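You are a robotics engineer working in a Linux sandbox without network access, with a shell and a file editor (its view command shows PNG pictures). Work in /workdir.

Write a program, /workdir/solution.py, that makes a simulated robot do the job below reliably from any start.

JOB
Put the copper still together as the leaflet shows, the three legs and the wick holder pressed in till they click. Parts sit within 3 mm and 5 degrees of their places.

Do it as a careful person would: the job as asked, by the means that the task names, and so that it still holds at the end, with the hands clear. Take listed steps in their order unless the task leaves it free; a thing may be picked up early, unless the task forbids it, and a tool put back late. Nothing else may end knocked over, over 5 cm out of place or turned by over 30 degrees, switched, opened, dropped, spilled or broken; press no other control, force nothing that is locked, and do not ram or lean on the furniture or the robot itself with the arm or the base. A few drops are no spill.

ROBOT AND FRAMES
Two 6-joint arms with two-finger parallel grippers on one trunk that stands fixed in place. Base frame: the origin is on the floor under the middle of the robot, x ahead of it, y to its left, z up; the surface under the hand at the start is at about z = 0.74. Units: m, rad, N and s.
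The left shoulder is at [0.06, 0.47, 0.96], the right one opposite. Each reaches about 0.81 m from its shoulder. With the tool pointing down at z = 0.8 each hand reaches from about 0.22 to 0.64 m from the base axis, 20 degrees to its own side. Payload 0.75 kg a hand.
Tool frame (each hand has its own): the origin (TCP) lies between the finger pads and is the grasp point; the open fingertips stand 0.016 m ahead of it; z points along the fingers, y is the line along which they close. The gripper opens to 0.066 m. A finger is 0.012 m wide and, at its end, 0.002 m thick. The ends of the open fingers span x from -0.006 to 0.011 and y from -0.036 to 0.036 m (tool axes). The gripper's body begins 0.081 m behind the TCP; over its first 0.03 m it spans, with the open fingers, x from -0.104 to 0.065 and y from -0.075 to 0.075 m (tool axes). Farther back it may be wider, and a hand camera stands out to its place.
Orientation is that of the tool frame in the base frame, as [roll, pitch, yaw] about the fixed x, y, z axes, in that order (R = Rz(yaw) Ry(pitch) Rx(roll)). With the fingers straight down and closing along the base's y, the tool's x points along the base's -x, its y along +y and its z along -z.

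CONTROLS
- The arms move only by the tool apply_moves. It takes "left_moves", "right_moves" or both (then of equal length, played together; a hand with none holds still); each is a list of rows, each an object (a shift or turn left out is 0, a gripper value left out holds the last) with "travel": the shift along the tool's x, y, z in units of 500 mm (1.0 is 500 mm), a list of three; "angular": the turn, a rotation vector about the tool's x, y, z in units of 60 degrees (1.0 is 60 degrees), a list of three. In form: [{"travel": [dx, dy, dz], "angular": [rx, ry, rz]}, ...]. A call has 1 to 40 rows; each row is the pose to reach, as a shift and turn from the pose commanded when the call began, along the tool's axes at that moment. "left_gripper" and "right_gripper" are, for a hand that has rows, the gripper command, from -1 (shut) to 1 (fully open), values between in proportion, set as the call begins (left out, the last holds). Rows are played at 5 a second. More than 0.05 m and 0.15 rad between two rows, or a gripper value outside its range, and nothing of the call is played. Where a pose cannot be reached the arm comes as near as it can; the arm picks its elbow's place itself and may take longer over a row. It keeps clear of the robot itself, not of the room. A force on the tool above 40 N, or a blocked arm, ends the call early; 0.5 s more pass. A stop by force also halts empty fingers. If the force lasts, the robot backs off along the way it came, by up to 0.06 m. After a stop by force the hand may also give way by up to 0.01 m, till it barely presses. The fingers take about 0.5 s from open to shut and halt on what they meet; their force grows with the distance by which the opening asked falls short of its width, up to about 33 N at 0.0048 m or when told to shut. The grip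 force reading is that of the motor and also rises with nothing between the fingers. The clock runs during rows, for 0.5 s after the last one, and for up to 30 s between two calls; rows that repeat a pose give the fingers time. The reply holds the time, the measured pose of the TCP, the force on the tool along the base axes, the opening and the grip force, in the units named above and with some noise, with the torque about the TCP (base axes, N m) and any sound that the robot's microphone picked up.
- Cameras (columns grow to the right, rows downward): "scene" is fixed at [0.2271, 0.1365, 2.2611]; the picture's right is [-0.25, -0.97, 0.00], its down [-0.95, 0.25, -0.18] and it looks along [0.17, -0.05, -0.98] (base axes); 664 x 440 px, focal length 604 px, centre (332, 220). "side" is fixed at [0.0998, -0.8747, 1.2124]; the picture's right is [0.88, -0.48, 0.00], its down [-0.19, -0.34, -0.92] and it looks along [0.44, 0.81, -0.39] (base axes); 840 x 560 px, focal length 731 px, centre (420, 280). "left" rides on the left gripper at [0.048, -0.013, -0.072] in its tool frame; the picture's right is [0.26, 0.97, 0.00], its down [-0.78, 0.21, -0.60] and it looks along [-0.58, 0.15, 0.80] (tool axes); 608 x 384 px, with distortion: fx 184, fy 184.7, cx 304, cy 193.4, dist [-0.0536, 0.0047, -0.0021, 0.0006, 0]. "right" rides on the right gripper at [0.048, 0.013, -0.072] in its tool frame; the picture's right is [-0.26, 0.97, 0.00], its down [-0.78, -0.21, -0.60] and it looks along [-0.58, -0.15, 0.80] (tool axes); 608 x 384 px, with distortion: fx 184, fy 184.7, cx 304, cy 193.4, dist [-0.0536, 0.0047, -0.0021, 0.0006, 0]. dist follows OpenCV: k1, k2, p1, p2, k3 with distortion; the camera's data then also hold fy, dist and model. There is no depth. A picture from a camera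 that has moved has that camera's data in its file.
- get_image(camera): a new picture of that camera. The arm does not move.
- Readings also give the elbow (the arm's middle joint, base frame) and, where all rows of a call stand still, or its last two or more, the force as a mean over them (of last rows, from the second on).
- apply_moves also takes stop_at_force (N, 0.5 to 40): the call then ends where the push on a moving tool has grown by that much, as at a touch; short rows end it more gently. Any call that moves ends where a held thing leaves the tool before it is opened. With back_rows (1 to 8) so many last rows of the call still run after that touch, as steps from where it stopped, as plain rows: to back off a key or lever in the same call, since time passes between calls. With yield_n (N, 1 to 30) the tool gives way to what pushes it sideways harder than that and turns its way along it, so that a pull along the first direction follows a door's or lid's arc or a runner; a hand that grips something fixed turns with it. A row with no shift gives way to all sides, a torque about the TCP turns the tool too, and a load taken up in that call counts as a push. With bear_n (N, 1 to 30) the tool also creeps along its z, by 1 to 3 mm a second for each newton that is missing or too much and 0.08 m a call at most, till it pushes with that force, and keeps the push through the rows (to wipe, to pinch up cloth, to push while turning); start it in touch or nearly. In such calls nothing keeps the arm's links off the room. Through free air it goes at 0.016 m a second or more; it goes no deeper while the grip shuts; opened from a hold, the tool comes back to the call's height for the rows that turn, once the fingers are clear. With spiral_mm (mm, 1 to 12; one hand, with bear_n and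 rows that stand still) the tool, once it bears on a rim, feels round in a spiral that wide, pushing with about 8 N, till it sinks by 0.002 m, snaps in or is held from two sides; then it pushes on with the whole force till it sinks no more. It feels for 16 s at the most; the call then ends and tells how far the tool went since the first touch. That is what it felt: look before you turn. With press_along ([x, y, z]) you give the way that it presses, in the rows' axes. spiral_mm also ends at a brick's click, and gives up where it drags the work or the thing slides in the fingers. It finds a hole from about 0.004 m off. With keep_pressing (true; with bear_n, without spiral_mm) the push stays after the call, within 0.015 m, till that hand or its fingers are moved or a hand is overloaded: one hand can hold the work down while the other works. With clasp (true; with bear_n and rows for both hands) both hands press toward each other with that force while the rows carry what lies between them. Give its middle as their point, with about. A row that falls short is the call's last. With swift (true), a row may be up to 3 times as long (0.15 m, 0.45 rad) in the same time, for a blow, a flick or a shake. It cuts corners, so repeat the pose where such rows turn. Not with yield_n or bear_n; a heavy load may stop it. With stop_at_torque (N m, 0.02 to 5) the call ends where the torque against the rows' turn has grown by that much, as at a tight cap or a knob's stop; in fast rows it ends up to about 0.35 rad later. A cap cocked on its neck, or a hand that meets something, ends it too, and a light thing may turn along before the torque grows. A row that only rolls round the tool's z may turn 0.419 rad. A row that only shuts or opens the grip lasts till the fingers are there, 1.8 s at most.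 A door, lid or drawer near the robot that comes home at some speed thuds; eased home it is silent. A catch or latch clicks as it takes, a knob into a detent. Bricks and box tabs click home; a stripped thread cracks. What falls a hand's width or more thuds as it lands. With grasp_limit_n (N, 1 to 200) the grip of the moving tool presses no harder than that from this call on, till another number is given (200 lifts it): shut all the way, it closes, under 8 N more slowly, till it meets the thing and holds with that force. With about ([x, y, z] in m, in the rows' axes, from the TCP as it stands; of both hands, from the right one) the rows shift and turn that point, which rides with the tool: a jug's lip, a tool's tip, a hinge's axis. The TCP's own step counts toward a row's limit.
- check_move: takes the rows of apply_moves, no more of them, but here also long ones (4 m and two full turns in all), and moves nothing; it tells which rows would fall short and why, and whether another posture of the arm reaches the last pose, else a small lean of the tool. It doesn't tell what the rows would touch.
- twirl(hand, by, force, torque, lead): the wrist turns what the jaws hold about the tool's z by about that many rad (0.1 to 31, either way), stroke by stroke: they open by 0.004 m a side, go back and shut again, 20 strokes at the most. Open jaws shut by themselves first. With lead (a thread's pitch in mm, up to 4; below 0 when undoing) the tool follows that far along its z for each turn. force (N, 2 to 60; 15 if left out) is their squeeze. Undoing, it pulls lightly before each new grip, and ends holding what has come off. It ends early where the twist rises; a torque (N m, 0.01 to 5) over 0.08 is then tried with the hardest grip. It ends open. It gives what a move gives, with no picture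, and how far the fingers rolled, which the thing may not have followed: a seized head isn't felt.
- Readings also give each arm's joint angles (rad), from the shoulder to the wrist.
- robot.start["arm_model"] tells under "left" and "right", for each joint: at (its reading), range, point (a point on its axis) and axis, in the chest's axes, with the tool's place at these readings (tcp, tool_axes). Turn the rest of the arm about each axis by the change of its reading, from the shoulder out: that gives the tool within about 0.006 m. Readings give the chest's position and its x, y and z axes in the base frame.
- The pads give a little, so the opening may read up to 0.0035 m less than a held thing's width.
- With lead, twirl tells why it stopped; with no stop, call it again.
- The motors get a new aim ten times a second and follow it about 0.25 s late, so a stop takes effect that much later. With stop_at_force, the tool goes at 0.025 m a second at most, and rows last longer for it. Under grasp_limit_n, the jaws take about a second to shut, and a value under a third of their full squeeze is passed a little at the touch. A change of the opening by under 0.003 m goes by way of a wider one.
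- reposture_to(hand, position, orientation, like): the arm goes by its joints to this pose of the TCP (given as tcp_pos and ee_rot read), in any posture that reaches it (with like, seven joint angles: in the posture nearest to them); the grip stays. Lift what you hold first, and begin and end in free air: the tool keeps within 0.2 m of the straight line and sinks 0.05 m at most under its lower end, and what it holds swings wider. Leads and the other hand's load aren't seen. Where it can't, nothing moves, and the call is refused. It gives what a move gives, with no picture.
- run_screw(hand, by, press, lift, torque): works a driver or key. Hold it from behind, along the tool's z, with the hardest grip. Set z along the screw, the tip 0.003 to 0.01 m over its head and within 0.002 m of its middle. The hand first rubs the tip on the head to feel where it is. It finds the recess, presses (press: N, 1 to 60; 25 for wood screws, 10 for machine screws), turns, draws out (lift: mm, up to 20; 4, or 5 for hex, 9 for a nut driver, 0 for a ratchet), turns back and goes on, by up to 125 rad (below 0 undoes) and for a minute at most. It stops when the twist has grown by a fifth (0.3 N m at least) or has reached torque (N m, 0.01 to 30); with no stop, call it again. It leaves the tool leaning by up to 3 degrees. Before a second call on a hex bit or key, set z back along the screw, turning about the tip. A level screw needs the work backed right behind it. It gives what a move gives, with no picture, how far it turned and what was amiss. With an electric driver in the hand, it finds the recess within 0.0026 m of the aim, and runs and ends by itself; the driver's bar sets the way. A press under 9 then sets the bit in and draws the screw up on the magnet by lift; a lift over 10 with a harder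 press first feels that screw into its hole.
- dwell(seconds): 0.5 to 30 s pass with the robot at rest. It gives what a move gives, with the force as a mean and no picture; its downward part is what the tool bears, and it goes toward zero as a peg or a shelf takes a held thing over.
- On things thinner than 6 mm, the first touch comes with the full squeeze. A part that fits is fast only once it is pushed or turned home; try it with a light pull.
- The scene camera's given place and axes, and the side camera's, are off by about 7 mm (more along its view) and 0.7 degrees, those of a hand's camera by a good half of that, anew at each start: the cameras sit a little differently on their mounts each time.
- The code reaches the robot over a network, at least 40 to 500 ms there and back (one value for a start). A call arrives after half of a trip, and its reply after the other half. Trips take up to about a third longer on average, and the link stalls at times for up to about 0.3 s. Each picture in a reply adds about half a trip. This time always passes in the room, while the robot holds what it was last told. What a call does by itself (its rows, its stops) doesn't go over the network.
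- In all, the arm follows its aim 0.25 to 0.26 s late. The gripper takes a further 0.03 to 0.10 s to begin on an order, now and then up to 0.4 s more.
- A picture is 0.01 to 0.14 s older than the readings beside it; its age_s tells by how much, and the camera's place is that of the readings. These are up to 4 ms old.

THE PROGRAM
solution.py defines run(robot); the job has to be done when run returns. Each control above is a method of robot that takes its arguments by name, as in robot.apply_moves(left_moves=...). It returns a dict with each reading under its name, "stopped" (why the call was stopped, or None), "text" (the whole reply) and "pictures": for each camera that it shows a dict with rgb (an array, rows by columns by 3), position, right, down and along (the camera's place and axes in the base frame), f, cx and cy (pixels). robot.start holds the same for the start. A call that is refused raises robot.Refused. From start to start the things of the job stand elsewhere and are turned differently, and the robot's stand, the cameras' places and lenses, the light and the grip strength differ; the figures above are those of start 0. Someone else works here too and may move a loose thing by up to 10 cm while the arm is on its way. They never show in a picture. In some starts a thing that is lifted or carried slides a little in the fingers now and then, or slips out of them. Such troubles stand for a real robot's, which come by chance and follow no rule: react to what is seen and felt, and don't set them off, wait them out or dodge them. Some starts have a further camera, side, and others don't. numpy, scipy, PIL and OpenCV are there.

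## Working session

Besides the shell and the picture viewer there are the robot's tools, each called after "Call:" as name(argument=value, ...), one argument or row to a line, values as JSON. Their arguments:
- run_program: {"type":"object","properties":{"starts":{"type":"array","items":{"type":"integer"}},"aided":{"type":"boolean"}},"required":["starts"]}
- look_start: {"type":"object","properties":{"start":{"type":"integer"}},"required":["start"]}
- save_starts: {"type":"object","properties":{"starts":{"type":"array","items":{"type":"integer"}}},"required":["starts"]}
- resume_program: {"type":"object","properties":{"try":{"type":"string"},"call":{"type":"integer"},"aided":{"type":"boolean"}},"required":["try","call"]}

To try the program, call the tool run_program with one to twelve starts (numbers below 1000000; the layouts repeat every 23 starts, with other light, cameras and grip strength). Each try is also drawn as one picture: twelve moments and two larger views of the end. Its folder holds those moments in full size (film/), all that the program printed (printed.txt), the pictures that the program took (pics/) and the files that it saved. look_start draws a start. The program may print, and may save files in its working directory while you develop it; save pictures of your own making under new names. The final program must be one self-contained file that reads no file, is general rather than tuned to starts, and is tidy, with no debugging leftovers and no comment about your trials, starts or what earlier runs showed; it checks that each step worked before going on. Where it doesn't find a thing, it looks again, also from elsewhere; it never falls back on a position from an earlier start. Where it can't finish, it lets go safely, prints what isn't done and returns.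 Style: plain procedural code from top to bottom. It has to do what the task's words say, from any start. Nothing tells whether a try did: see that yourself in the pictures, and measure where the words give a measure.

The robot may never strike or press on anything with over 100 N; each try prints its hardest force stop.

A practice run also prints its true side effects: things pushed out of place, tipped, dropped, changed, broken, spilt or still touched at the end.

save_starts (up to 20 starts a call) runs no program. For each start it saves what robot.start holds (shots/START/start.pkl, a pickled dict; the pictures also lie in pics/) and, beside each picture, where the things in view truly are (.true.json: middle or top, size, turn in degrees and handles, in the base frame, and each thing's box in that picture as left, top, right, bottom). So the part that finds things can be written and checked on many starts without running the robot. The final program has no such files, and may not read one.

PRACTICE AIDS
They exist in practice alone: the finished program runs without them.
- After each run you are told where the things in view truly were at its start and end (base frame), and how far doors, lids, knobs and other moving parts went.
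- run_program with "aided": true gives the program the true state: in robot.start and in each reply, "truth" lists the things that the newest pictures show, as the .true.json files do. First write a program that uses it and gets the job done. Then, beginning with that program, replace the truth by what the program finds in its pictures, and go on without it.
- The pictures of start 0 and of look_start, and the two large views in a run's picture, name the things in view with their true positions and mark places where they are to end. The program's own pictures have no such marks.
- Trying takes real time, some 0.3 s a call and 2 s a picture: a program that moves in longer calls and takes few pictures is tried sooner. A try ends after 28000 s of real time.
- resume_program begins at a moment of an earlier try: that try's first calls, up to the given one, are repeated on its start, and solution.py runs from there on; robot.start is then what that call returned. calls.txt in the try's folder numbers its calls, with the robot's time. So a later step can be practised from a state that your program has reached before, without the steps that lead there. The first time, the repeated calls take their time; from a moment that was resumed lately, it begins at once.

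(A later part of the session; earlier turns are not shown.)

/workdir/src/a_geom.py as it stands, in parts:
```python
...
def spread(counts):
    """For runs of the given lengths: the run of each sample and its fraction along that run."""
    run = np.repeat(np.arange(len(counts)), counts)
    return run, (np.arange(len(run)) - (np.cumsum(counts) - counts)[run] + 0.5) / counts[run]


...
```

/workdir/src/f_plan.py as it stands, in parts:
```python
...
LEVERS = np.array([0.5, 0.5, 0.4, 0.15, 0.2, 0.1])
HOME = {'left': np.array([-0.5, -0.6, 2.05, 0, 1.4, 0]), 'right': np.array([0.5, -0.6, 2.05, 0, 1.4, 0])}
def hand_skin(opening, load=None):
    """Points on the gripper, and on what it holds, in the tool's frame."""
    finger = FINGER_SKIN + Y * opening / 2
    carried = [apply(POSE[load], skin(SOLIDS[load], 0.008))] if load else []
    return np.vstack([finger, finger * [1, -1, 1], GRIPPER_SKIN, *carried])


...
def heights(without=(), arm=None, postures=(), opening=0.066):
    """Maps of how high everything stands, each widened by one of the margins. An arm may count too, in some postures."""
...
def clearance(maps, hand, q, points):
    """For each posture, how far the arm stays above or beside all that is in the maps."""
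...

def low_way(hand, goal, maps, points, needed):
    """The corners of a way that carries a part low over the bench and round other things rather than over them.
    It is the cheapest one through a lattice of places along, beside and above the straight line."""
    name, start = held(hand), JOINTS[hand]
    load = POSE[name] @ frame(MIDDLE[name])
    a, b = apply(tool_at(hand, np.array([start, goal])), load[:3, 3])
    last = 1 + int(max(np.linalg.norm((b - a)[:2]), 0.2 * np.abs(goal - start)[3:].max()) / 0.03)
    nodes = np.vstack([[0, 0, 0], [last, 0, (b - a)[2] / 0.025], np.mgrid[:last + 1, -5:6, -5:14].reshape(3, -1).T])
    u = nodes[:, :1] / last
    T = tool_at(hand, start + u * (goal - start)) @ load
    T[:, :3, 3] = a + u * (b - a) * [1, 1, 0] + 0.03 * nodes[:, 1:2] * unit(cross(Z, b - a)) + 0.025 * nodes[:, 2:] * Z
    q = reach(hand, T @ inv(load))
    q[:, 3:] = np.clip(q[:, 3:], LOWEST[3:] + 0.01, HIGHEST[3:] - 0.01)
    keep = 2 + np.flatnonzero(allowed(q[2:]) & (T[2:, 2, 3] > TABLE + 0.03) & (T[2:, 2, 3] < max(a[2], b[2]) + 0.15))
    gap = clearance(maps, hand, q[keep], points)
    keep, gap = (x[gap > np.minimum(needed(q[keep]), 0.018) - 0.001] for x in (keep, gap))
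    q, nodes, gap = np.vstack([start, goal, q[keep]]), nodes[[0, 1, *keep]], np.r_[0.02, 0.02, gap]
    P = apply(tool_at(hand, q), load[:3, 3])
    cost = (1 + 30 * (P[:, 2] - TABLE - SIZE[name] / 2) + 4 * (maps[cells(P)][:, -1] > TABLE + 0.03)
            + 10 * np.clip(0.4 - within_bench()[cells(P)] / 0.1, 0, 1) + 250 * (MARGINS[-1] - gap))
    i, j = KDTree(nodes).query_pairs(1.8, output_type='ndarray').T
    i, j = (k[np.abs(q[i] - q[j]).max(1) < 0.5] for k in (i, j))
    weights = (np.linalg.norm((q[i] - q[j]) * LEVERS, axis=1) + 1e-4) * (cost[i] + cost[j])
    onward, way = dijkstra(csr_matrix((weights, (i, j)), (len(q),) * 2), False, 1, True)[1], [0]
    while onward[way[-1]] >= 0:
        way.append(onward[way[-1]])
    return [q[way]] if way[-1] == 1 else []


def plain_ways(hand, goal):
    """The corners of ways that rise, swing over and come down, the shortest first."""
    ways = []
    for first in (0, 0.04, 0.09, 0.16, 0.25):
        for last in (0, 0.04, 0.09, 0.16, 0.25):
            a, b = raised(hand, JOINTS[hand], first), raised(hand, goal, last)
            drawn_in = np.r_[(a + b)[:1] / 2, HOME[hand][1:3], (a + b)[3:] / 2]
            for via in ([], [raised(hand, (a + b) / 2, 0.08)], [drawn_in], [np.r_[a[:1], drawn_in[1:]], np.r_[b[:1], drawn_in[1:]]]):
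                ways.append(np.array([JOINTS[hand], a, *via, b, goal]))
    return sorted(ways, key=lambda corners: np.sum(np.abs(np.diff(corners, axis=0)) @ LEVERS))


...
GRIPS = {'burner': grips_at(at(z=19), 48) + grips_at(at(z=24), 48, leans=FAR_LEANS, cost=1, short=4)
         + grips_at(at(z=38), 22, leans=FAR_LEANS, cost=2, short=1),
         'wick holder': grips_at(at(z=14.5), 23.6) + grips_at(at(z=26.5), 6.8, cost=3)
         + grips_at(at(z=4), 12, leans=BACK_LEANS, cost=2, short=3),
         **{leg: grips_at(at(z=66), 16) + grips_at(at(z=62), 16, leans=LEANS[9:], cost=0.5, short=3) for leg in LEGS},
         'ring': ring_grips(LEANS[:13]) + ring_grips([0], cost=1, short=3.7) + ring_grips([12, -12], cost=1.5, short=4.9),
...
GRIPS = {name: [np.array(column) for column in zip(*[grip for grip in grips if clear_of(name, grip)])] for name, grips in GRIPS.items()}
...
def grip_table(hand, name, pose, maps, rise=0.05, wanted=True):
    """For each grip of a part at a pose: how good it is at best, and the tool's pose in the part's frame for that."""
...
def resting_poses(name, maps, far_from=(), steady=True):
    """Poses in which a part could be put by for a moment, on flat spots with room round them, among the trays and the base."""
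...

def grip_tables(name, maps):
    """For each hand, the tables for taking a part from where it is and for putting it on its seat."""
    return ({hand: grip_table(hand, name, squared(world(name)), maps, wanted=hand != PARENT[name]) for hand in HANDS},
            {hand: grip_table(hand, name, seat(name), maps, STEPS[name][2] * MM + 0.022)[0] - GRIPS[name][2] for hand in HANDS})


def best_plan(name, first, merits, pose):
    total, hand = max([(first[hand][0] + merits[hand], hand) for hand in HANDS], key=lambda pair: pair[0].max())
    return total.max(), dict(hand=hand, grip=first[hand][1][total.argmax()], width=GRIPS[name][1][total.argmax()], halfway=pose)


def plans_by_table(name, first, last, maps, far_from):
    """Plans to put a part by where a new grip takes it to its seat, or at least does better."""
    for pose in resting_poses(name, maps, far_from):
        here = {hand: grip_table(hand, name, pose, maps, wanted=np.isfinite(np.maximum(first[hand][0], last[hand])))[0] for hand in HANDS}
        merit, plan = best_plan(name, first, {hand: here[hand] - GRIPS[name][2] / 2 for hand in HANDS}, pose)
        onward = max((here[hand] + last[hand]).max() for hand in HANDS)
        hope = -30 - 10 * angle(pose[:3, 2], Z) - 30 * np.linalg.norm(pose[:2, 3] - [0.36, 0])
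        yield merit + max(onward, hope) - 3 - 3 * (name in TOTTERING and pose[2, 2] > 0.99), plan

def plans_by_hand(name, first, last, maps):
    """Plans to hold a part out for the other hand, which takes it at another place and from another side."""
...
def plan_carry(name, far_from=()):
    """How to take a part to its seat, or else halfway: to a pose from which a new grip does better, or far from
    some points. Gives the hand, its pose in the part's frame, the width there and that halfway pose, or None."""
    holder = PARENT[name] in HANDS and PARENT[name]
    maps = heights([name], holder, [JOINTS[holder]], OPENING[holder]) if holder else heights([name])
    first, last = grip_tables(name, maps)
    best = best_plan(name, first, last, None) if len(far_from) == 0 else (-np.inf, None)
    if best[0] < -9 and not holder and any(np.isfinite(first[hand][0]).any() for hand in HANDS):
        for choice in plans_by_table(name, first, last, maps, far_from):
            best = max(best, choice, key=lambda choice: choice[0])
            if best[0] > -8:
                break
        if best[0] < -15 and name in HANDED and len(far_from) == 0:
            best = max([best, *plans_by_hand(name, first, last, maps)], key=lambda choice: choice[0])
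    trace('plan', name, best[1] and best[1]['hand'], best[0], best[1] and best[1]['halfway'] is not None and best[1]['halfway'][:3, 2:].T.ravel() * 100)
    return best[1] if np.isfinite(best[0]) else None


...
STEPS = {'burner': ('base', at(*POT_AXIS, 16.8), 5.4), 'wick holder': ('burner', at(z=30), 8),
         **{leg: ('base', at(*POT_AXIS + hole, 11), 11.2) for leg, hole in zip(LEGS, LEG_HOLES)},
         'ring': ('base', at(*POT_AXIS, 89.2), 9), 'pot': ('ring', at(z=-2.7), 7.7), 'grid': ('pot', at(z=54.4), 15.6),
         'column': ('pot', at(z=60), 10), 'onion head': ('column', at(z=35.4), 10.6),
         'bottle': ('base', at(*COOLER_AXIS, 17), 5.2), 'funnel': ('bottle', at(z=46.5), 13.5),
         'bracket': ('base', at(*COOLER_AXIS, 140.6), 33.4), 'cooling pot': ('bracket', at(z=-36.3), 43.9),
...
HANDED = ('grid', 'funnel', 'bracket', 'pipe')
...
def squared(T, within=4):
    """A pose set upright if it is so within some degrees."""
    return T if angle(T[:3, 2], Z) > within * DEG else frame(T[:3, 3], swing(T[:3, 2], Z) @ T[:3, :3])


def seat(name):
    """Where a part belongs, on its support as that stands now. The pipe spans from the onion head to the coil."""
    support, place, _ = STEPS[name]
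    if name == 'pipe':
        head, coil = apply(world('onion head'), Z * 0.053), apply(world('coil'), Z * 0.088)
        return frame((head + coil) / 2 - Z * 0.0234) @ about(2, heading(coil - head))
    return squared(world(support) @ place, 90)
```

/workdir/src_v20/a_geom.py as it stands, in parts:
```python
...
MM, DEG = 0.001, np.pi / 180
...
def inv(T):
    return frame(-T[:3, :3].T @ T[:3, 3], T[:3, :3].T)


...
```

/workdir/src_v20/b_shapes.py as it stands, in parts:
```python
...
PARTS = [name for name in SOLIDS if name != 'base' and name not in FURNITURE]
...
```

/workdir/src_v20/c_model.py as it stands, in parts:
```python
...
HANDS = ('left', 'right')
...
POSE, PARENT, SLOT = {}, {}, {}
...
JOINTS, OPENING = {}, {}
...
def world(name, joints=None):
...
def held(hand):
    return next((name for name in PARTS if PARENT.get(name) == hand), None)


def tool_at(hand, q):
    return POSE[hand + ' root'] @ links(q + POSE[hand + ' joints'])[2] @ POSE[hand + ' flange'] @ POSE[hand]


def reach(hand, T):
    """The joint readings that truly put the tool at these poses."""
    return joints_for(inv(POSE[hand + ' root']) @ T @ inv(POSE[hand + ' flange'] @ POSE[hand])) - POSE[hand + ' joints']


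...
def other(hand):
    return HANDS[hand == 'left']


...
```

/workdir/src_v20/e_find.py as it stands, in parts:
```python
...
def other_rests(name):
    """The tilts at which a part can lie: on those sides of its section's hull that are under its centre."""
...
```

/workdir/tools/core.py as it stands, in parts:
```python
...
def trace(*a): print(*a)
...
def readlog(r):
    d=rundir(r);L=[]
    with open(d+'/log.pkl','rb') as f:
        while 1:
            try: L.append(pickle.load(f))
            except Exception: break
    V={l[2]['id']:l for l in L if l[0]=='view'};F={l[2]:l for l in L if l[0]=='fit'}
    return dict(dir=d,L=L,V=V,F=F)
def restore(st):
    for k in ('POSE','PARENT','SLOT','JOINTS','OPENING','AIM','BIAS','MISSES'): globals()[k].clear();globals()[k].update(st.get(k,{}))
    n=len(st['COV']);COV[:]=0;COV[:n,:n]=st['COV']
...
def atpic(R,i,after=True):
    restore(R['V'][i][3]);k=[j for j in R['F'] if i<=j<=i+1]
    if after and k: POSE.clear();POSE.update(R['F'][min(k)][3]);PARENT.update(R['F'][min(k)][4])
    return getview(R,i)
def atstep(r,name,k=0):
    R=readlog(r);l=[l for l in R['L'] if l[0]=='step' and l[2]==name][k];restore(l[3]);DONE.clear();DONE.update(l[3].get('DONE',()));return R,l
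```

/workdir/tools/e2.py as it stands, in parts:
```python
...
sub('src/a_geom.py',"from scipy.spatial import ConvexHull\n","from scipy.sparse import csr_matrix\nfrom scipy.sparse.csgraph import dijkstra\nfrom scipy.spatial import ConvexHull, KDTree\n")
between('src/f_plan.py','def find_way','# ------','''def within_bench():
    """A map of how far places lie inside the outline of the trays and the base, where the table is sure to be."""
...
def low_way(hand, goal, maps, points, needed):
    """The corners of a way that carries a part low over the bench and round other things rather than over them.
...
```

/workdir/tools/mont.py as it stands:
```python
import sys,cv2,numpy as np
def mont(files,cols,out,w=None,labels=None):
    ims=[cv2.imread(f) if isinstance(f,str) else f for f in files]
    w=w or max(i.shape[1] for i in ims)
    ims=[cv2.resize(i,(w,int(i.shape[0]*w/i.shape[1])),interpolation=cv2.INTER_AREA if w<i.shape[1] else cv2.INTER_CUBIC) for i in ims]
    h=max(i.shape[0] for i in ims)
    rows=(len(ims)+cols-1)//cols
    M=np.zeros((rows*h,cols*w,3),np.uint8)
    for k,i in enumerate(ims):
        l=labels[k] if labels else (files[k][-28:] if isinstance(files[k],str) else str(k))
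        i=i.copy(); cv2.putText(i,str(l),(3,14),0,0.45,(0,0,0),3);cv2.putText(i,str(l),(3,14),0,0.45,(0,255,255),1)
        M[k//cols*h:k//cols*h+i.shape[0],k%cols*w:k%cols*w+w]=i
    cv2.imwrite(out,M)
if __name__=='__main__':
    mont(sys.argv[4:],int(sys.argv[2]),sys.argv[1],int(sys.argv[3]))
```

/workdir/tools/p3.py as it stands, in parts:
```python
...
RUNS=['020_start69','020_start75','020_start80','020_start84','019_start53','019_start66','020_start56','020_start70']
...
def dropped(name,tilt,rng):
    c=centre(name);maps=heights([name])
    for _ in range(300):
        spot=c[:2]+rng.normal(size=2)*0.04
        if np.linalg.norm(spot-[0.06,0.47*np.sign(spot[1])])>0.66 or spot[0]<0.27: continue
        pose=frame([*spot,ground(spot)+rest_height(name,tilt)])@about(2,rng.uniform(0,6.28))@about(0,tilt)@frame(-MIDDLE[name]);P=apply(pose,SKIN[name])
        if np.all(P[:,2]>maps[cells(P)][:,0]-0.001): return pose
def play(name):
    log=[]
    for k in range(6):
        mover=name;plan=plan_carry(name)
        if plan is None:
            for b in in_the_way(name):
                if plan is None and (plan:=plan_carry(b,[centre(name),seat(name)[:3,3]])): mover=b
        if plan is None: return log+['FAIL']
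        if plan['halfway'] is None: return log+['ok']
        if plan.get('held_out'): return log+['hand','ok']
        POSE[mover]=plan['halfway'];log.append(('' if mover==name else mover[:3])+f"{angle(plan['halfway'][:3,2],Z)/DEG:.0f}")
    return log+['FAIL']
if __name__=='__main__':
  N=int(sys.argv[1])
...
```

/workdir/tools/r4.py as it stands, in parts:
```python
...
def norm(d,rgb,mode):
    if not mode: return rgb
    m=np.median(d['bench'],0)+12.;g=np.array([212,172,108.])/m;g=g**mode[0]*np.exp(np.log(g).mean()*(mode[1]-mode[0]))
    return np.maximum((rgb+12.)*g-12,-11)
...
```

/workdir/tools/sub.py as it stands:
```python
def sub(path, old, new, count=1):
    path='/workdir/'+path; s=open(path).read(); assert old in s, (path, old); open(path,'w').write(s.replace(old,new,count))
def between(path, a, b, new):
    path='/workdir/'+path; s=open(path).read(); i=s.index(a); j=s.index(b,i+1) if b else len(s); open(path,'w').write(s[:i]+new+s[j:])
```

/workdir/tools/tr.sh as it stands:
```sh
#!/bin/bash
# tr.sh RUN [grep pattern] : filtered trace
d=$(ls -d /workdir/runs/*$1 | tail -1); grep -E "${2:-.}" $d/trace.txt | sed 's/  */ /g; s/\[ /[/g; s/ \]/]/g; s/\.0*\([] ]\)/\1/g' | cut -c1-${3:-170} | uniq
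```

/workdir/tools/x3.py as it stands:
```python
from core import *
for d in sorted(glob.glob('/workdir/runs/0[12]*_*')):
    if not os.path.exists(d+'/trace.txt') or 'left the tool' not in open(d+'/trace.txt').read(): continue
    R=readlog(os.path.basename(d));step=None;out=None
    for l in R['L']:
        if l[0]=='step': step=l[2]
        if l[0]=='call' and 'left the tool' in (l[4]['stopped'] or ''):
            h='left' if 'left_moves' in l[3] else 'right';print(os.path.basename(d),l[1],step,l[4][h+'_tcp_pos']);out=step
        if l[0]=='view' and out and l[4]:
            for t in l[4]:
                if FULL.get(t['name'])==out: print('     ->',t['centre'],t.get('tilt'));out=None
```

```bash
cd /workdir/tools; export OPENBLAS_NUM_THREADS=1; cat > q2.py <<'EOF'
# q2.py RUNS : why no low way
from core import *
import core
for r in sys.argv[1:]:
    R=readlog(r);pic=None
    for l in R['L']:
        if l[0]=='view': pic=l[2]['id']
        if l[0]=='follow' and len(l[5])>12 and pic and not l[7] and not l[8]:
            atpic(R,pic);hand=l[2]
            if held(hand) and np.abs(JOINTS[hand]-l[3]).max()<0.02:
                JOINTS[other(hand)]=HOME[other(hand)];goal=l[5][-1]
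                maps = heights((), other(hand), [JOINTS[other(hand)]])
                start, points = JOINTS[hand], hand_skin(OPENING[hand], held(hand))
                cramped = min(0.002, clearance(heights(), hand, start[None], points)[0])
                ends = np.maximum(clearance(maps, hand, np.array([start, goal]), points), [cramped, 0.002])
                def needed(q):
                    apart = tool_at(hand, q)[:, None, :3, 3] - tool_at(hand, np.array([start, goal]))[:, :3, 3]
                    return np.min(ends + 0.25 * np.linalg.norm(apart, axis=2), 1)
                low=low_way(hand,goal,maps,points,needed)
                if not low: print(r,held(hand),hand,'NONE',start,goal,ends*1000);continue
                corners=low[0]
                leg, u = spread(np.ceil(np.abs(np.diff(corners, axis=0)) @ LEVERS / 0.02 + 1e-6).astype(int))
                q = np.vstack([start, corners[leg] + u[:, None] * np.diff(corners, axis=0)[leg], goal])
                gap, need = clearance(maps, hand, q, points), needed(q)
                room = np.min(np.where(gap >= need - 0.001, 1, (gap + 0.006) / np.clip(need + 0.006, 0.006, 0.04)))
                print(r,held(hand),hand,round(room,2),ends*1000,np.round(gap*1000).astype(int) if room<0.75 else '')
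EOF
python3 q2.py 021_start85 021_start86 021_start90 021_start91
```

```text
021_start85 first leg left 0.63 [18. 22.] [18 18 18 32 34 34 34 34 34 34 34 34 34 34 34 34 34 34 34 34 34 34 34 34 34 34 34 34 34 34 34 34 34 34 34 34 34 34 31 26 19 34 32 32 32 32 32 32 32 32 32 32 32 32 32 32
 32 32 27 22]
021_start85 burner left 0.6 [10.   21.99] [10  6 10 10 15 15 18 18 18 18 18 18 18 18 18 18 18 18 18 18 18 18 18 24 27 34 34 34 34 34 34 34 34 34 34 34 34 34 34 34 34 34 34 34 34 34 34 34 34 34 34 34 33 29 26 23
 22]
021_start85 wick holder left 0.7 [18.   21.97] [18 20 33 34 34 34 34 29 25 22 27 29 29 29 29 29 29 29 29 29 29 29 29 29 29 29 29 33 31 34 34 34 34 34 34 34 34 34 34 34 34 34 34 34 34 34 34 34 34 34 34 34 34 34 34 34
 34 34 34 34 34 34 34 32 28 24 22]
021_start85 first leg left 0.76 [34. 10.] 
021_start85 second leg left 0.91 [18. 10.] 
021_start85 third leg left 0.72 [34. 10.] [34 34 34 34 34 34 34 34 34 34 34 34 34 34 34 34 34 34 34 34 34 34 34 34 34 34 34 34 34 34 34 34 34 34 34 34 34 34 32 25 20 23 30 25 20 18 18 18 18 13 10 10]
021_start85 ring left 0.72 [34.   22.23] [34 34 34 34 34 34 34 34 34 34 34 34 34 34 34 34 34 34 34 34 34 34 34 34 34 34 34 34 34 34 34 34 34 34 34 34 34 34 34 34 34 34 34 34 34 34 34 34 34 34 34 34 34 34 34 34
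 34 34 34 34 34 34 34 34 34 34 34 34 34 34 34 28 23 27 31 34 34 34 34 34 34 34 34 34 34 34 32 29 26 24 22]
021_start85 ring left 0.72 [18.   20.12] [18 18 18 18 18 18 23 29 34 34 34 34 34 34 34 34 34 34 34 34 34 34 34 34 34 34 34 34 34 34 34 34 34 33 33 33 33 32 32 33 33 33 33 33 33 33 33 34 34 34 34 34 34 34 34 34
 34 34 34 34 34 34 34 34 34 32 30 27 22 20]
021_start85 pot left 0.87 [34.   17.99] 
021_start85 grid left 1.0 [34.   21.73] 
021_start85 column left 0.96 [34.   11.26] 
021_start85 onion head right 0.73 [34.   21.81] [34 34 34 34 34 34 34 34 34 34 34 34 34 34 34 34 34 34 34 34 34 34 32 32 34 34 34 34 34 34 34 34 34 34 34 34 34 34 34 34 34 34 34 34 34 34 34 34 34 34 34 34 34 34 34 34
 34 34 34 34 34 32 32 32 34 34 34 34 34 34 34 34 34 34 34 34 34 34 34 30 24 25 30 34 31 34 34 34 34 34 34 34 34 34 34 34 34 34 32 23 23 24 24 24 25 26 25 25 24 23 22 22]
021_start85 bottle right 0.92 [32.1 18. ] 
021_start85 funnel right 0.72 [34. 18.] [34 34 34 34 34 34 34 34 34 34 34 34 34 34 34 34 34 34 31 31 31 31 23 23 23 23 23 31 31 31 31 31 31 31 30 30 31 31 31 34 34 34 34 34 34 34 34 34 34 34 34 34 34 34 34 34
 34 34 34 34 34 34 34 34 34 34 34 34 34 34 29 24 26 26 28 30 32 34 34 34 34 34 34 34 26 28 30 32 34 34 34 34 34 18 18 18 18]
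021_start85 bracket right 0.62 [18.   22.02] [18 18 21 29 34 34 34 34 34 34 34 34 34 34 34 34 34 34 34 34 34 34 34 34 34 34 34 34 27 33 34 34 34 34 34 34 34 34 31 18 24 27 26 25 24 23 22]
021_start85 cooling pot right 0.6 [34. 10.] [34 34 34 31 29 31 34 34 34 34 34 34 34 34 34 34 34 34 34 34 34 34 34 34 34 34 34 34 34 34 34 34 34 34 34 34 34 34 34 34 34 34 34 34 34 34 34 34 34 34 34 34 34 34 34 34
 34 34 34 34 34 34 18 18 18 18 18 18 18 24 25 22 18 18 13 10 10]
021_start85 coil right 0.59 [34.  21.9] [34 34 34 34 34 34 34 34 34 34 34 34 34 34 34 34 34 34 34 28 30 25 27 29 31 33 34 34 34 34 34 34 34 34 34 34 34 34 34 34 34 18 18 18 18 18 18 19 20 21 22]
021_start85 pipe right 0.81 [34.   21.13] 
021_start85 thermometer left 0.4 [18.21 21.93] [18 24 34 34 34 34 34 34 34 34 34 34 34 34 34 34 34 34 34 34 34 34 34 34 34 34 34 29 18 18 18 18 14 10 10 10 15 18 10 12 15 17 20 22]
021_start86 burner left 0.89 [21.48 21.97] 
021_start86 wick holder left 0.89 [18.   21.91] 
021_start86 first leg left 0.91 [18. 10.] 
021_start86 second leg left 0.95 [18. 10.] 
021_start86 third leg left 0.8 [34. 10.] 
021_start86 ring left 0.88 [24.62 19.18] 
021_start86 grid left 0.74 [34.   21.46] [34 34 34 34 34 34 34 34 34 34 34 34 34 34 34 34 34 34 34 34 34 34 34 34 34 34 34 34 34 34 34 34 34 34 34 34 34 34 34 34 34 34 33 34 34 34 34 34 34 34 34 34 34 34 34 34
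 34 34 34 34 34 34 24 26 26 26 25 25 25 24 23 22 21]
021_start86 column left 0.92 [34.   11.99] 
021_start86 onion head right 0.93 [34.   21.48] 
021_start86 bottle right 0.81 [18. 18.] 
021_start86 funnel right 0.85 [34. 18.] 
021_start86 bracket left 1.0 [34.   22.09] 
021_start86 cooling pot right 0.97 [34. 10.] 
021_start86 coil right 0.96 [18.   21.72] 
021_start86 pipe right 0.83 [34.   21.31] 
021_start86 thermometer left 0.74 [34.   21.91] [34 34 34 34 34 34 34 34 34 34 34 34 34 34 34 34 34 34 34 34 34 34 34 34 34 34 34 34 34 34 34 34 34 34 34 34 34 34 34 34 34 34 34 34 34 34 34 34 34 34 34 34 34 34 34 34
 34 34 34 34 34 34 34 34 34 34 34 34 34 34 34 34 34 34 34 34 34 34 34 34 24 27 31 34 24 28 29 27 25 23 22]
021_start90 burner left 0.89 [34.   21.95] 
021_start90 wick holder left 0.72 [34.   21.85] [34 34 34 34 34 34 34 34 34 34 34 34 34 34 34 34 34 34 34 34 34 34 34 34 34 34 34 34 34 34 34 34 34 34 34 34 34 34 34 34 34 34 34 34 34 34 34 34 34 34 34 34 34 34 34 34
 34 34 34 34 34 34 34 34 34 34 34 34 34 34 34 34 34 34 23 34 34 34 34 34 34 34 34 34 34 34 34 34 30 25 22]
021_start90 first leg left 0.9 [18. 10.] 
021_start90 second leg left 0.7 [18. 10.] [18 18 18 34 34 34 34 34 34 34 34 34 34 34 34 34 34 34 34 34 34 34 34 34 34 34 34 34 34 34 34 34 34 34 34 34 34 33 34 34 29 28 28 28 28 28 28 28 26 22 26 34 34 34 34 34
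 34 34 33 26 23 19 18 18 18 10 10 10]
021_start90 third leg left 0.74 [34. 10.] [34 34 34 34 34 34 34 34 34 34 34 34 34 34 34 34 34 34 34 34 34 34 34 34 31 34 34 34 34 34 34 34 34 34 34 34 34 34 34 34 33 33 33 33 33 33 33 33 33 33 33 33 33 18 18 18
 18 13 10 10 10 10 10 10]
021_start90 ring left 0.77 [19.72 19.69] 
021_start90 pot left 0.6 [34.   18.05] [34 34 34 34 34 34 34 34 34 34 34 34 34 34 33 34 34 34 34 34 34 34 34 34 34 34 34 34 34 34 34 34 18 18 18 18 18 18 18 21 22 27 30 30 30 30 28 25 22 19 18]
021_start90 column left 0.76 [34.   10.92] 
021_start90 onion head right 0.81 [34.   21.81] 
021_start90 bottle right 0.43 [18. 10.] [18 18 18 18 18 18 10 10 10 13 17 21 24 28 31 34 34 34 34 34 34 34 34 34 34 34 34 34 32 28 26 34 34 34 34 34 34 34 34 34 34 34 34 34 34 34 34 34 34 34 34 34 34 34 34 34
 34 34 34 34 34 34 34 34 34 34 34 34 34 34 18 18 18 18 10]
021_start90 bracket right 0.76 [34.   22.12] 
021_start90 cooling pot right 1.0 [34. 10.] 
021_start90 coil right 0.4 [34.   21.91] [34 34 34 34 34 34 34 34 34 34 34 34 34 34 34 34 34 34 34 34 34 34 34 34 34 34 34 34 34 34 34 34 34 34 34 34 34 34 34 34 34 34 34 34 34 34 34 34 34 34 31 18 18 18 10 15
 20 23 23 23 23 23 22 22 22 22]
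021_start90 pipe right 0.8 [34.   21.16] 
021_start90 thermometer left 1.0 [34.   21.83] 
021_start91 burner left 0.91 [34.   21.91] 
021_start91 wick holder left 0.95 [34.   21.96] 
021_start91 first leg left 0.84 [18. 10.] 
021_start91 second leg left 0.9 [18. 10.] 
021_start91 third leg left 0.67 [34. 10.] [34 34 34 34 34 34 34 34 34 34 34 34 34 34 34 34 34 34 34 34 34 34 31 34 34 34 34 34 34 34 34 34 34 34 34 34 34 34 34 34 34 34 34 34 34 34 34 34 34 32 32 32 32 32 32 32
 32 29 23 18 20 28 23 18 18 18 18 18 12 10 10]
021_start91 ring left 0.72 [34.  19.7] [34 34 34 34 34 34 34 34 34 34 34 34 34 34 34 34 34 34 34 34 34 34 34 34 34 34 34 34 34 23 26 29 32 34 34 34 34 34 34 34 34 34 34 34 34 34 34 34 34 34 34 34 34 34 34 34
 34 34 34 34 34 34 34 34 34 34 34 34 25 29 34 34 34 34 34 34 32 27 22 20]
021_start91 pot left 0.83 [34.   17.85] 
021_start91 grid left 0.62 [18.  21.8] [18 18 18 18 18 18 18 18 18 18 27 33 34 34 34 34 34 34 34 34 34 34 34 34 34 34 34 34 34 34 34 34 34 34 34 34 34 34 34 34 34 34 34 34 34 34 34 32 28 24 22]
021_start91 column left 0.91 [34.   11.58] 
021_start91 onion head left 0.4 [29.46 21.92] [29 29 34 34 34 34 34 34 34 34 34 34 34 34 34 34 34 34 34 34 34 18 18 18 10 14 20 23 23 23 23 23 22 22]
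021_start91 funnel right 0.88 [34. 18.] 
021_start91 bracket right 0.6 [34.  22.1] [34 34 34 34 34 34 34 34 34 34 34 34 34 34 34 34 34 34 34 34 34 34 34 34 34 34 34 34 34 34 34 34 34 34 34 34 34 34 34 34 34 34 34 34 34 34 34 34 34 34 34 34 34 34 34 34
 34 34 34 34 34 34 34 18 23 29 31 27 24 22]
021_start91 cooling pot right 0.89 [34. 10.] 
021_start91 coil right 0.91 [34.  22.1] 
021_start91 pipe right 0.76 [34.   21.31] 
021_start91 thermometer left 0.6 [18.  21.9] [18 18 18 18 18 18 18 18 18 18 18 18 18 18 18 18 18 18 34 34 34 34 34 34 34 34 34 34 34 34 34 34 34 34 34 34 34 34 34 34 34 34 34 34 34 34 34 34 34 34 22 18 18 18 18 18
 21 26 28 26 25 24 23 22]
```

```bash
cd /workdir/tools; export OPENBLAS_NUM_THREADS=1; cat > /tmp/e1.py <<'EOF'
from sub import *
between('src/f_plan.py', "    weights = (np.linalg.norm((q[i] - q[j])", "def plain_ways", '''    weights = (np.linalg.norm((q[i] - q[j]) * LEVERS, axis=1) + 1e-4) * (cost[i] + cost[j])
    for _ in range(12):
        onward, way = dijkstra(csr_matrix((weights, (i, j)), (len(q),) * 2), False, 1, True)[1], [0]
        while onward[way[-1]] >= 0:
            way.append(onward[way[-1]])
        if way[-1] != 1:
            return []
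        postures, leg = rounded(q[way])
        tight = leg[clearance(maps, hand, postures, points) < np.minimum(needed(postures), 0.018) - 0.001]
        if len(tight) == 0:
            break
        for k in np.unique(tight):
            weights[(i == min(way[k:k + 2])) & (j == max(way[k:k + 2]))] *= 20
    return [q[way]]


''')
sub('src/f_plan.py', "def low_way(", '''def rounded(corners):
    """Postures at short steps along a way with these corners, and the leg that each is on."""
    leg, u = spread(np.ceil(np.abs(np.diff(corners, axis=0)) @ LEVERS / 0.02 + 1e-6).astype(int))
    return corners[leg] + u[:, None] * np.diff(corners, axis=0)[leg], leg


def low_way(''')
sub('src/f_plan.py', '''        leg, u = spread(np.ceil(np.abs(np.diff(corners, axis=0)) @ LEVERS / 0.02 + 1e-6).astype(int))
        q = np.vstack([start, corners[leg] + u[:, None] * np.diff(corners, axis=0)[leg], goal])
''', '''        q = np.vstack([start, rounded(corners)[0], goal])
''')
import re
s=open('/workdir/src/f_plan.py').read().replace('rounded(','steps_along(');open('/workdir/src/f_plan.py','w').write(s)
EOF
PYTHONPATH=. python3 /tmp/e1.py; sed -i 's/if room<0.75/if room<0.56/' q2.py; time python3 q2.py 021_start85 021_start86 021_start90 021_start91 021_start88 021_start100 021_start87| awk '{ if ($0 ~ /NONE/ || $0 ~ / 0\.[0-5][0-9]* \[/ || $0 !~ /^021/) print}'
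```

```text
021_start85 coil right 0.59 [34.  21.9] 
real	0m30.916s
user	0m29.075s
sys	0m1.311s
```

```bash
cd /workdir/tools; export OPENBLAS_NUM_THREADS=1; (timeout 560 python3 p3.py 8 burner wick first ring pot grid column > /tmp/p3a.txt 2>&1 &); timeout 560 python3 p3.py 8 onion bottle funnel bracket cooling coil pipe thermo > /tmp/p3b.txt 2>&1; cat /tmp/p3a.txt /tmp/p3b.txt
```

```text
burner 90 ['ok', 'ok', '90>ok', 'ok', 'ok', '90>ok', '90>ok', 'ok'] 3s
burner 139 ['90>ok', '90>ok', '90>ok', '90>ok', '90>ok', '90>ok', '90>ok', '90>ok'] 9s
burner 180 ['90>ok', '90>ok', '90>ok', '90>ok', '90>ok', '90>ok', '90>ok', '90>ok'] 9s
wick holder 51 ['ok', 'ok', 'ok', 'ok', 'ok', 'ok', 'pot0>ok', 'ok'] 6s
wick holder 90 ['ok', 'ok', 'ok', 'ok', 'fir0>sec0>90>ok', 'ok', 'pot0>ok', '51>ok'] 17s
onion head 180 ['86>ok', '86>ok', '86>ok', '86>ok', '86>ok', '86>ok', '86>ok', '86>ok'] 25s
onion head 69 ['ok', 'ok', 'ok', 'ok', 'ok', 'ok', 'ok', 'ok'] 0s
onion head 86 ['ok', 'ok', 'ok', 'ok', 'ok', 'ok', 'ok', 'ok'] 0s
onion head 126 ['ok', '86>ok', 'ok', '86>ok', 'ok', '86>ok', 'ok', 'ok'] 10s
bottle 180 ['90>ok', '90>ok', '90>ok', '90>ok', '90>ok', '90>ok', '90>ok', '90>ok'] 6s
bottle 90 ['ok', 'ok', 'ok', 'ok', 'ok', 'ok', 'ok', 'ok'] 0s
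funnel 180 ['hand>ok', 'hand>ok', 'hand>ok', 'hand>ok', 'FAIL', 'hand>ok', 'FAIL', 'hand>ok'] 11s
funnel 62 ['ok', 'ok', 'ok', 'ok', 'ok', 'ok', 'ok', 'ok'] 0s
bracket 164 ['hand>ok', 'hand>ok', 'hand>ok', 'hand>ok', 'FAIL', 'hand>ok', 'hand>ok', 'hand>ok'] 1s
cooling pot 82 ['ok', 'ok', 'ok', 'ok', 'ok', 'ok', 'ok', 'ok'] 0s
cooling pot 180 ['82>ok', '82>ok', '82>ok', '82>ok', '82>ok', '82>ok', '82>ok', '82>ok'] 5s
coil 180 ['90>ok', '90>ok', '90>ok', '90>ok', '90>ok', '90>ok', '90>ok', '90>ok'] 6s
coil 90 ['ok', 'ok', 'ok', 'ok', '90>ok', 'ok', 'ok', 'ok'] 1s
pipe 90 ['hand>ok', 'hand>ok', 'hand>ok', 'hand>ok', 'hand>ok', 'hand>ok', '90>90>90>90>90>90>FAIL', 'hand>ok'] 2s
pipe -90 ['90>ok', 'ok', 'ok', 'ok', 'ok', '90>ok', 'ok', 'ok'] 0s
thermometer 90 ['ok', 'ok', 'ok', 'ok', 'ok', 'ok', 'ok', 'ok'] 0s
```

```bash
sleep 120; cat /tmp/p3a.txt; ps aux | grep p3.py | head -3
```

```text
burner 90 ['ok', 'ok', '90>ok', 'ok', 'ok', '90>ok', '90>ok', 'ok'] 3s
burner 139 ['90>ok', '90>ok', '90>ok', '90>ok', '90>ok', '90>ok', '90>ok', '90>ok'] 9s
burner 180 ['90>ok', '90>ok', '90>ok', '90>ok', '90>ok', '90>ok', '90>ok', '90>ok'] 9s
wick holder 51 ['ok', 'ok', 'ok', 'ok', 'ok', 'ok', 'pot0>ok', 'ok'] 6s
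wick holder 90 ['ok', 'ok', 'ok', 'ok', 'fir0>sec0>90>ok', 'ok', 'pot0>ok', '51>ok'] 17s
agent    10508  0.0  0.0   4320  2672 ?        S    03:36   0:00 grep p3.py
```

```bash
cd /workdir/tools; export OPENBLAS_NUM_THREADS=1; python3 -c "
from core import *
for n in PARTS: print(n,np.round(np.array(other_rests(n))/DEG), len(GRIPS[n][0]))"; (timeout 500 python3 p3.py 6 first ring pot grid column > /tmp/p3a.txt 2>&1 &); cat > /tmp/t.py <<'EOF'
from p3 import *
import core
core.trace=print
rng=np.random.default_rng(3);name='wick holder'
for k in range(3):
    restore(ST[RUNS[k],name]);POSE[name]=dropped(name,other_rests(name)[-1],rng);t=time.time();print(play(name),time.time()-t,flush=True)
EOF
PYTHONPATH=. timeout 500 python3 /tmp/t.py; cat /tmp/p3a.txt
```

```text
burner [ 90. 139. 180.] 50
wick holder [ 51.  90. 130.] 55
first leg [90.] 55
second leg [90.] 55
third leg [90.] 55
ring [] 180
pot [180.  53.  75.  99. 110.] 22
grid [128. 180.] 41
column [ 90. 180.] 32
onion head [180.  69.  86. 126.] 46
bottle [180.  90.] 54
funnel [180.  62.] 64
bracket [164.] 325
cooling pot [ 82. 180.] 31
coil [180.  90.] 56
pipe [ 90. -90.] 892
thermometer [ 90. 180.  48.] 69Traceback (most recent call last):
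  File "/tmp/t.py", line 1, in <module>
    from p3 import *
  File "/workdir/tools/p3.py", line 2, in <module>
    from core import *
  File "/workdir/tools/core.py", line 4, in <module>
    from geo import pics,load
  File "/workdir/tools/geo.py", line 1, in <module>
    import numpy as np, pickle, cv2, json
ModuleNotFoundError: No module named 'cv2'
```

```bash
cd /workdir/tools; export OPENBLAS_NUM_THREADS=1; cp /tmp/t.py t.py; timeout 400 python3 t.py; cat /tmp/p3a.txt
```

```text
plan wick holder left -14.445841287651689 [-67.44  38.94  62.73  31.69  18.25  74.4 ]
plan wick holder left -4.284973313036831 False
['51', 'ok'] 22.70491647720337
plan wick holder left -66.03795938151123 [ 76.57  -0.   -64.32  30.38  -2.55  76.  ]
plan wick holder left -15.80075226376178 [  0.   100.     0.    45.45  30.7   75.98]
plan wick holder left -5.943256867867932 False
['130', '90', 'ok'] 32.33885383605957
plan wick holder left -inf False
plan second leg left -8.11433083454821 [  0.     0.   100.    30.05   9.7   74.  ]
plan wick holder left -inf False
plan third leg left -7.5516728080557485 [  0.    0.  100.   47.9  32.8  74.8]
plan wick holder left -16.882820265643492 [38.94 67.44 62.73 40.35 12.26 74.4 ]
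plan wick holder left -3.9110847836845073 False
['sec0', 'thi0', '51', 'ok'] 29.267188549041748
first leg 90 ['ok', '90>ok', 'ok', 'ok', 'ok', 'ok'] 2s
ring 180 ['FAIL', 'FAIL', 'FAIL', 'FAIL', 'FAIL', 'FAIL'] 0s
pot 180 ['FAIL', 'FAIL', 'FAIL', 'FAIL', 'FAIL', 'FAIL'] 0s
pot 53 ['ok', 'ok', 'ok', 'ok', 'ok', 'ok'] 0s
pot 75 ['ok', 'ok', 'ok', 'ok', 'ok', 'ok'] 0s
pot 99 ['ok', 'ok', 'ok', 'ok', 'ok', 'ok'] 0s
pot 110 ['ok', 'ok', 'ok', 'ok', 'ok', 'ok'] 0s
```

```bash
cd /workdir/tools; export OPENBLAS_NUM_THREADS=1; timeout 500 python3 x3.py; cat /tmp/p3a.txt | tail -5
```

```text
015_start21 208 ring [0.3186, 0.3578, 0.8198]
     -> [0.314, 0.315, 0.759] 0
015_start21 322 column [0.7074, 0.3897, 1.0208]
     -> [0.736, 0.456, 0.769] 90
018_start14 678 cooling pot [0.5032, -0.4635, 0.8601]
     -> [0.494, -0.46, 0.777] 22
019_start62 637 cooling pot [0.5893, -0.2649, 0.9628]
     -> [0.591, -0.311, 0.78] 83
019_start62 657 cooling pot [0.5909, -0.288, 0.8338]
     -> [0.645, -0.325, 0.785] 22
019_start65 286 grid [0.4704, 0.2779, 0.8216]
     -> [0.469, 0.278, 0.761] 0
019_start65 504 cooling pot [0.5067, -0.2801, 0.8711]
     -> [0.51, -0.294, 0.785] 22
019_start65 524 cooling pot [0.515, -0.3086, 0.8687]
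     -> [0.523, -0.296, 0.785] 22
020_start72 365 onion head [0.4513, -0.4519, 0.8346]
     -> [0.454, -0.446, 0.766] 0
020_start75 50 burner [0.4223, 0.2889, 0.8217]
     -> [0.42, 0.292, 0.767] 0
020_start75 533 cooling pot [0.3359, -0.3771, 0.8638]
     -> [0.342, -0.449, 0.772] 83
020_start77 367 onion head [0.3481, 0.1489, 1.1586]
     -> [0.505, -0.514, 0.766] 0
020_start77 685 thermometer [0.408, 0.4511, 0.821]
     -> [0.355, 0.442, 0.756] 160
020_start84 313 grid [0.6197, 0.1554, 1.0607]
     -> [0.644, 0.137, 0.753] 0
021_start85 246 ring [0.5703, 0.1238, 0.8737]
     -> [0.468, 0.092, 0.757] 15
021_start89 74 burner [0.7389, 0.4581, 0.817]
     -> [0.738, 0.451, 0.759] 0
021_start89 99 burner [0.7409, 0.4333, 0.9909]
     -> [0.719, 0.342, 0.764] 97
pot 180 ['FAIL', 'FAIL', 'FAIL', 'FAIL', 'FAIL', 'FAIL'] 0s
pot 53 ['ok', 'ok', 'ok', 'ok', 'ok', 'ok'] 0s
pot 75 ['ok', 'ok', 'ok', 'ok', 'ok', 'ok'] 0s
pot 99 ['ok', 'ok', 'ok', 'ok', 'ok', 'ok'] 0s
pot 110 ['ok', 'ok', 'ok', 'ok', 'ok', 'ok'] 0s
```

```bash
cd /workdir; tools/tr.sh 021_start89 "STEP|plan|recog|examine|REPLY|review" 170 | tail -40; cat tools/v.py; ps aux | grep p3 | head -2
```

```text
[34 p16 94s] recognise pot 95 0.61
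[34 p16 94s] recognise column 98 0.56
[34 p16 94s] recognise onion head 58 0.71
[34 p16 94s] recognise bottle 77 0.59
[34 p16 94s] recognise burner 46 0.46
[34 p16 94s] recognise grid 52 0.62
[34 p16 94s] recognise funnel 43 0.67
[34 p16 94s] recognise thermometer 1 0.42
[34 p16 94s] recognise wick holder 39 0.52
[34 p16 94s] examine thermometer 13.05 [379.2 295.9 756.7] 15
[40 p19 140s] recognise thermometer 20 0.43
[40 p19 140s] STEP burner
[40 p19 140s] plan burner left -3.83 False
[47 p20 163s] review burner 2
[54 p23 186s] examine burner 10.52 [735.9 452.1 738.8] 1
[60 p26 205s] recognise burner 23 0.46
[60 p26 205s] STEP burner
[60 p26 205s] plan burner left -3.61 False
[74 p29 233s] REPLY ['stopped in row 9 (left hand): the held thing left the tool; the commanded pose is now the measured one']
[77 p30 242s] examine burner 9.98 [736.2 452.4 739] 1
[83 p33 261s] recognise burner 22 0.45
[83 p33 261s] STEP burner
[83 p33 261s] plan burner left -3.7 False
[99 p39 290s] REPLY ['stopped in row 8 (left hand): the held thing left the tool; the commanded pose is now the measured one']
[102 p40 299s] examine burner 2.47 [389.7 468 783.7] 1
[108 p43 315s] recognise burner -13 0.3
[108 p43 315s] examine burner 2 [703.1 344.1 759.3] 1
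[114 p46 337s] recognise burner 2 0.28
[129 p53 385s] examine burner 20 [704.5 330.9 767.1] 8
[135 p56 406s] recognise burner 29 0.54
[135 p56 406s] STEP burner
[135 p56 406s] plan burner left -inf False
[135 p56 406s] STEP burner
[135 p56 406s] plan burner left -inf False
[135 p56 406s] STEP burner
[135 p56 406s] plan burner left -inf False
[135 p56 406s] STEP burner
[135 p56 406s] plan burner left -inf False
[135 p56 406s] STEP burner
[135 p56 406s] plan burner left -inf False
# v.py RUN[:name[:size_mm]] pics...  (a-b ranges; negative = before fit)
from core import *
a=sys.argv[1].split(':');R=readlog(a[0]);ims=[];lab=[]
ids=[j for x in sys.argv[2:] for j in (range(int(x.split('-')[0]),int(x.split('-')[1])+1) if '-' in x[1:] else [int(x)])]
for i in ids:
    v=atpic(R,abs(i),i>0);lab.append(f"{i} {v['eye'][0]}")
    ims.append(drawn(v) if len(a)<2 else drawn(v,scale=400,box=(centre(a[1]),float(a[2] if len(a)>2 else 130)*MM)))
mont(ims,(3 if len(ims)>4 else 2) if len(a)<2 else 4,'v/a.png',608 if len(a)<2 else 400,lab)
agent    10526  0.0  0.0   7696  3192 ?        S    03:36   0:00 timeout 500 python3 p3.py 6 first ring pot grid column
```

View /workdir/runs/021_start89/film.png

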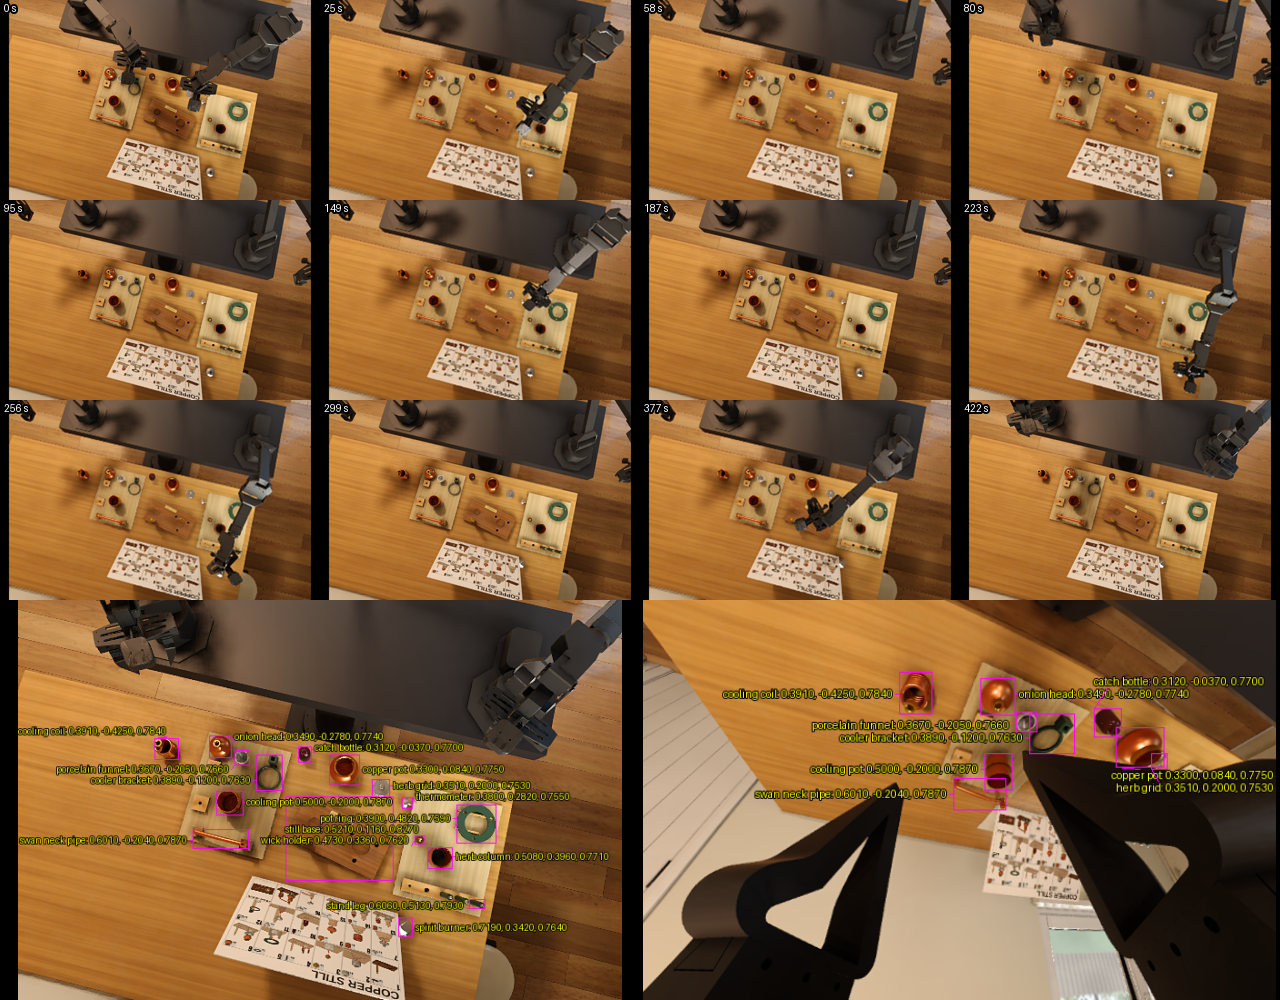

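```bash
cd /workdir/tools; export OPENBLAS_NUM_THREADS=1; pkill -f p3.py; cat /tmp/p3a.txt | tail -3; cat > e1.py <<'EOF'
from sub import *
between('src/f_plan.py', "def grip_tables(", "def best_plan", '''def grip_tables(name, maps):
    """For each hand, the tables for taking a part from where it is and for putting it on its seat."""
    holder = PARENT[name]
    about_it = heights([name], holder, [JOINTS[holder]], OPENING[holder]) if holder in HANDS else maps
    return ({hand: grip_table(hand, name, squared(world(name)), about_it, wanted=hand != holder) for hand in HANDS},
            {hand: grip_table(hand, name, seat(name), maps, STEPS[name][2] * MM + 0.022)[0] - GRIPS[name][2] for hand in HANDS})


def detours(name, last, maps):
    """For each hand, how good each grip is for putting a part by where a new one takes it to its seat."""
    merits = {hand: -np.inf for hand in HANDS}
    for pose in list(resting_poses(name, maps))[:60]:
        here = {hand: grip_table(hand, name, pose, maps)[0] for hand in HANDS}
        onward = max((here[hand] + last[hand]).max() for hand in HANDS)
        merits = {hand: np.maximum(merits[hand], here[hand] + onward - 3) for hand in HANDS}
    return merits


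''')
between('src/f_plan.py', "    holder = PARENT[name] in HANDS and PARENT[name]\n    maps = heights([name], holder", "    trace('plan'", '''    maps, held_out = heights([name]), PARENT[name] in HANDS
    first, last = grip_tables(name, maps)
    best = best_plan(name, first, last, None) if len(far_from) == 0 else (-np.inf, None)
    if best[0] < (-40 if held_out else -9) and any(np.isfinite(first[hand][0]).any() for hand in HANDS):
        for choice in plans_by_table(name, first, last, maps, far_from):
            best = best_of(best, choice)
            if best[0] > -8:
                break
        if name in HANDED and not held_out and len(far_from) == 0:
            if best[0] < -15:
                best = best_of(best, *plans_by_hand(name, first, last, maps))
            if best[0] < -35:
                best = best_of(best, *plans_by_hand(name, first, detours(name, last, maps), maps))
''')
sub('src/f_plan.py', "def best_plan(", '''def best_of(*choices):
    return max(choices, key=lambda choice: choice[0])


def best_plan(''')
sub('src/f_plan.py', "    total, hand = max([(first[hand][0] + merits[hand], hand) for hand in HANDS], key=lambda pair: pair[0].max())\n", "    total, hand = max([(first[hand][0] + merits[hand], hand) for hand in HANDS], key=lambda pair: pair[0].max())\n")
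sub('tools/p3.py', "        if plan.get('held_out'): return log+['hand','ok']\n", '''        if plan.get('held_out'):
            h=plan['hand'];JOINTS[h]=reach(h,plan['halfway']@plan['grip']);OPENING[h]=plan['width'];POSE[name]=inv(plan['grip']);PARENT[name]=h;log.append('hand');continue
        PARENT[mover]=None;JOINTS.update(HOME)
''')
EOF
python3 e1.py; cat > t.py <<'EOF'
from p3 import *
import core
core.trace=print
atstep('022_start99','bracket',1);t=time.time();print(play('bracket'),time.time()-t)
EOF
timeout 400 python3 t.py; timeout 400 python3 p3.py 8 funnel bracket pipe
```

```text
pot 99 ['ok', 'ok', 'ok', 'ok', 'ok', 'ok'] 0s
pot 110 ['ok', 'ok', 'ok', 'ok', 'ok', 'ok'] 0s
grid 128 ['128>hand>ok', '128>hand>ok', 'hand>ok', '128>128>128>128>128>128>FAIL', '128>hand>ok', '128>hand>ok'] 20s
plan bracket right -15.955911742140552 [-50.    86.6    0.    35.75  -1.3   95.  ]
plan bracket left -8.11447709910025 [  0.    0.  100.   36.7  -0.1  74. ]
plan bracket right -2.420112982762899 False
['hand', '0', 'ok'] 5.660562753677368
funnel 180 ['hand>ok', 'hand>ok', 'hand>ok', 'hand>ok', 'hand>62>ok', 'hand>ok', 'FAIL', 'hand>ok'] 12s
funnel 62 ['ok', 'ok', 'ok', 'ok', 'ok', 'ok', 'ok', 'ok'] 0s
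bracket 164 ['hand>ok', 'hand>ok', 'hand>ok', 'hand>ok', 'hand>0>ok', 'hand>ok', 'hand>ok', 'hand>ok'] 2s
pipe 90 ['hand>ok', 'hand>ok', 'hand>ok', 'hand>ok', 'hand>ok', 'hand>ok', '90>90>90>90>90>90>FAIL', 'hand>ok'] 3s
pipe -90 ['90>ok', 'ok', 'ok', 'ok', 'ok', '90>ok', 'ok', 'ok'] 0s
```

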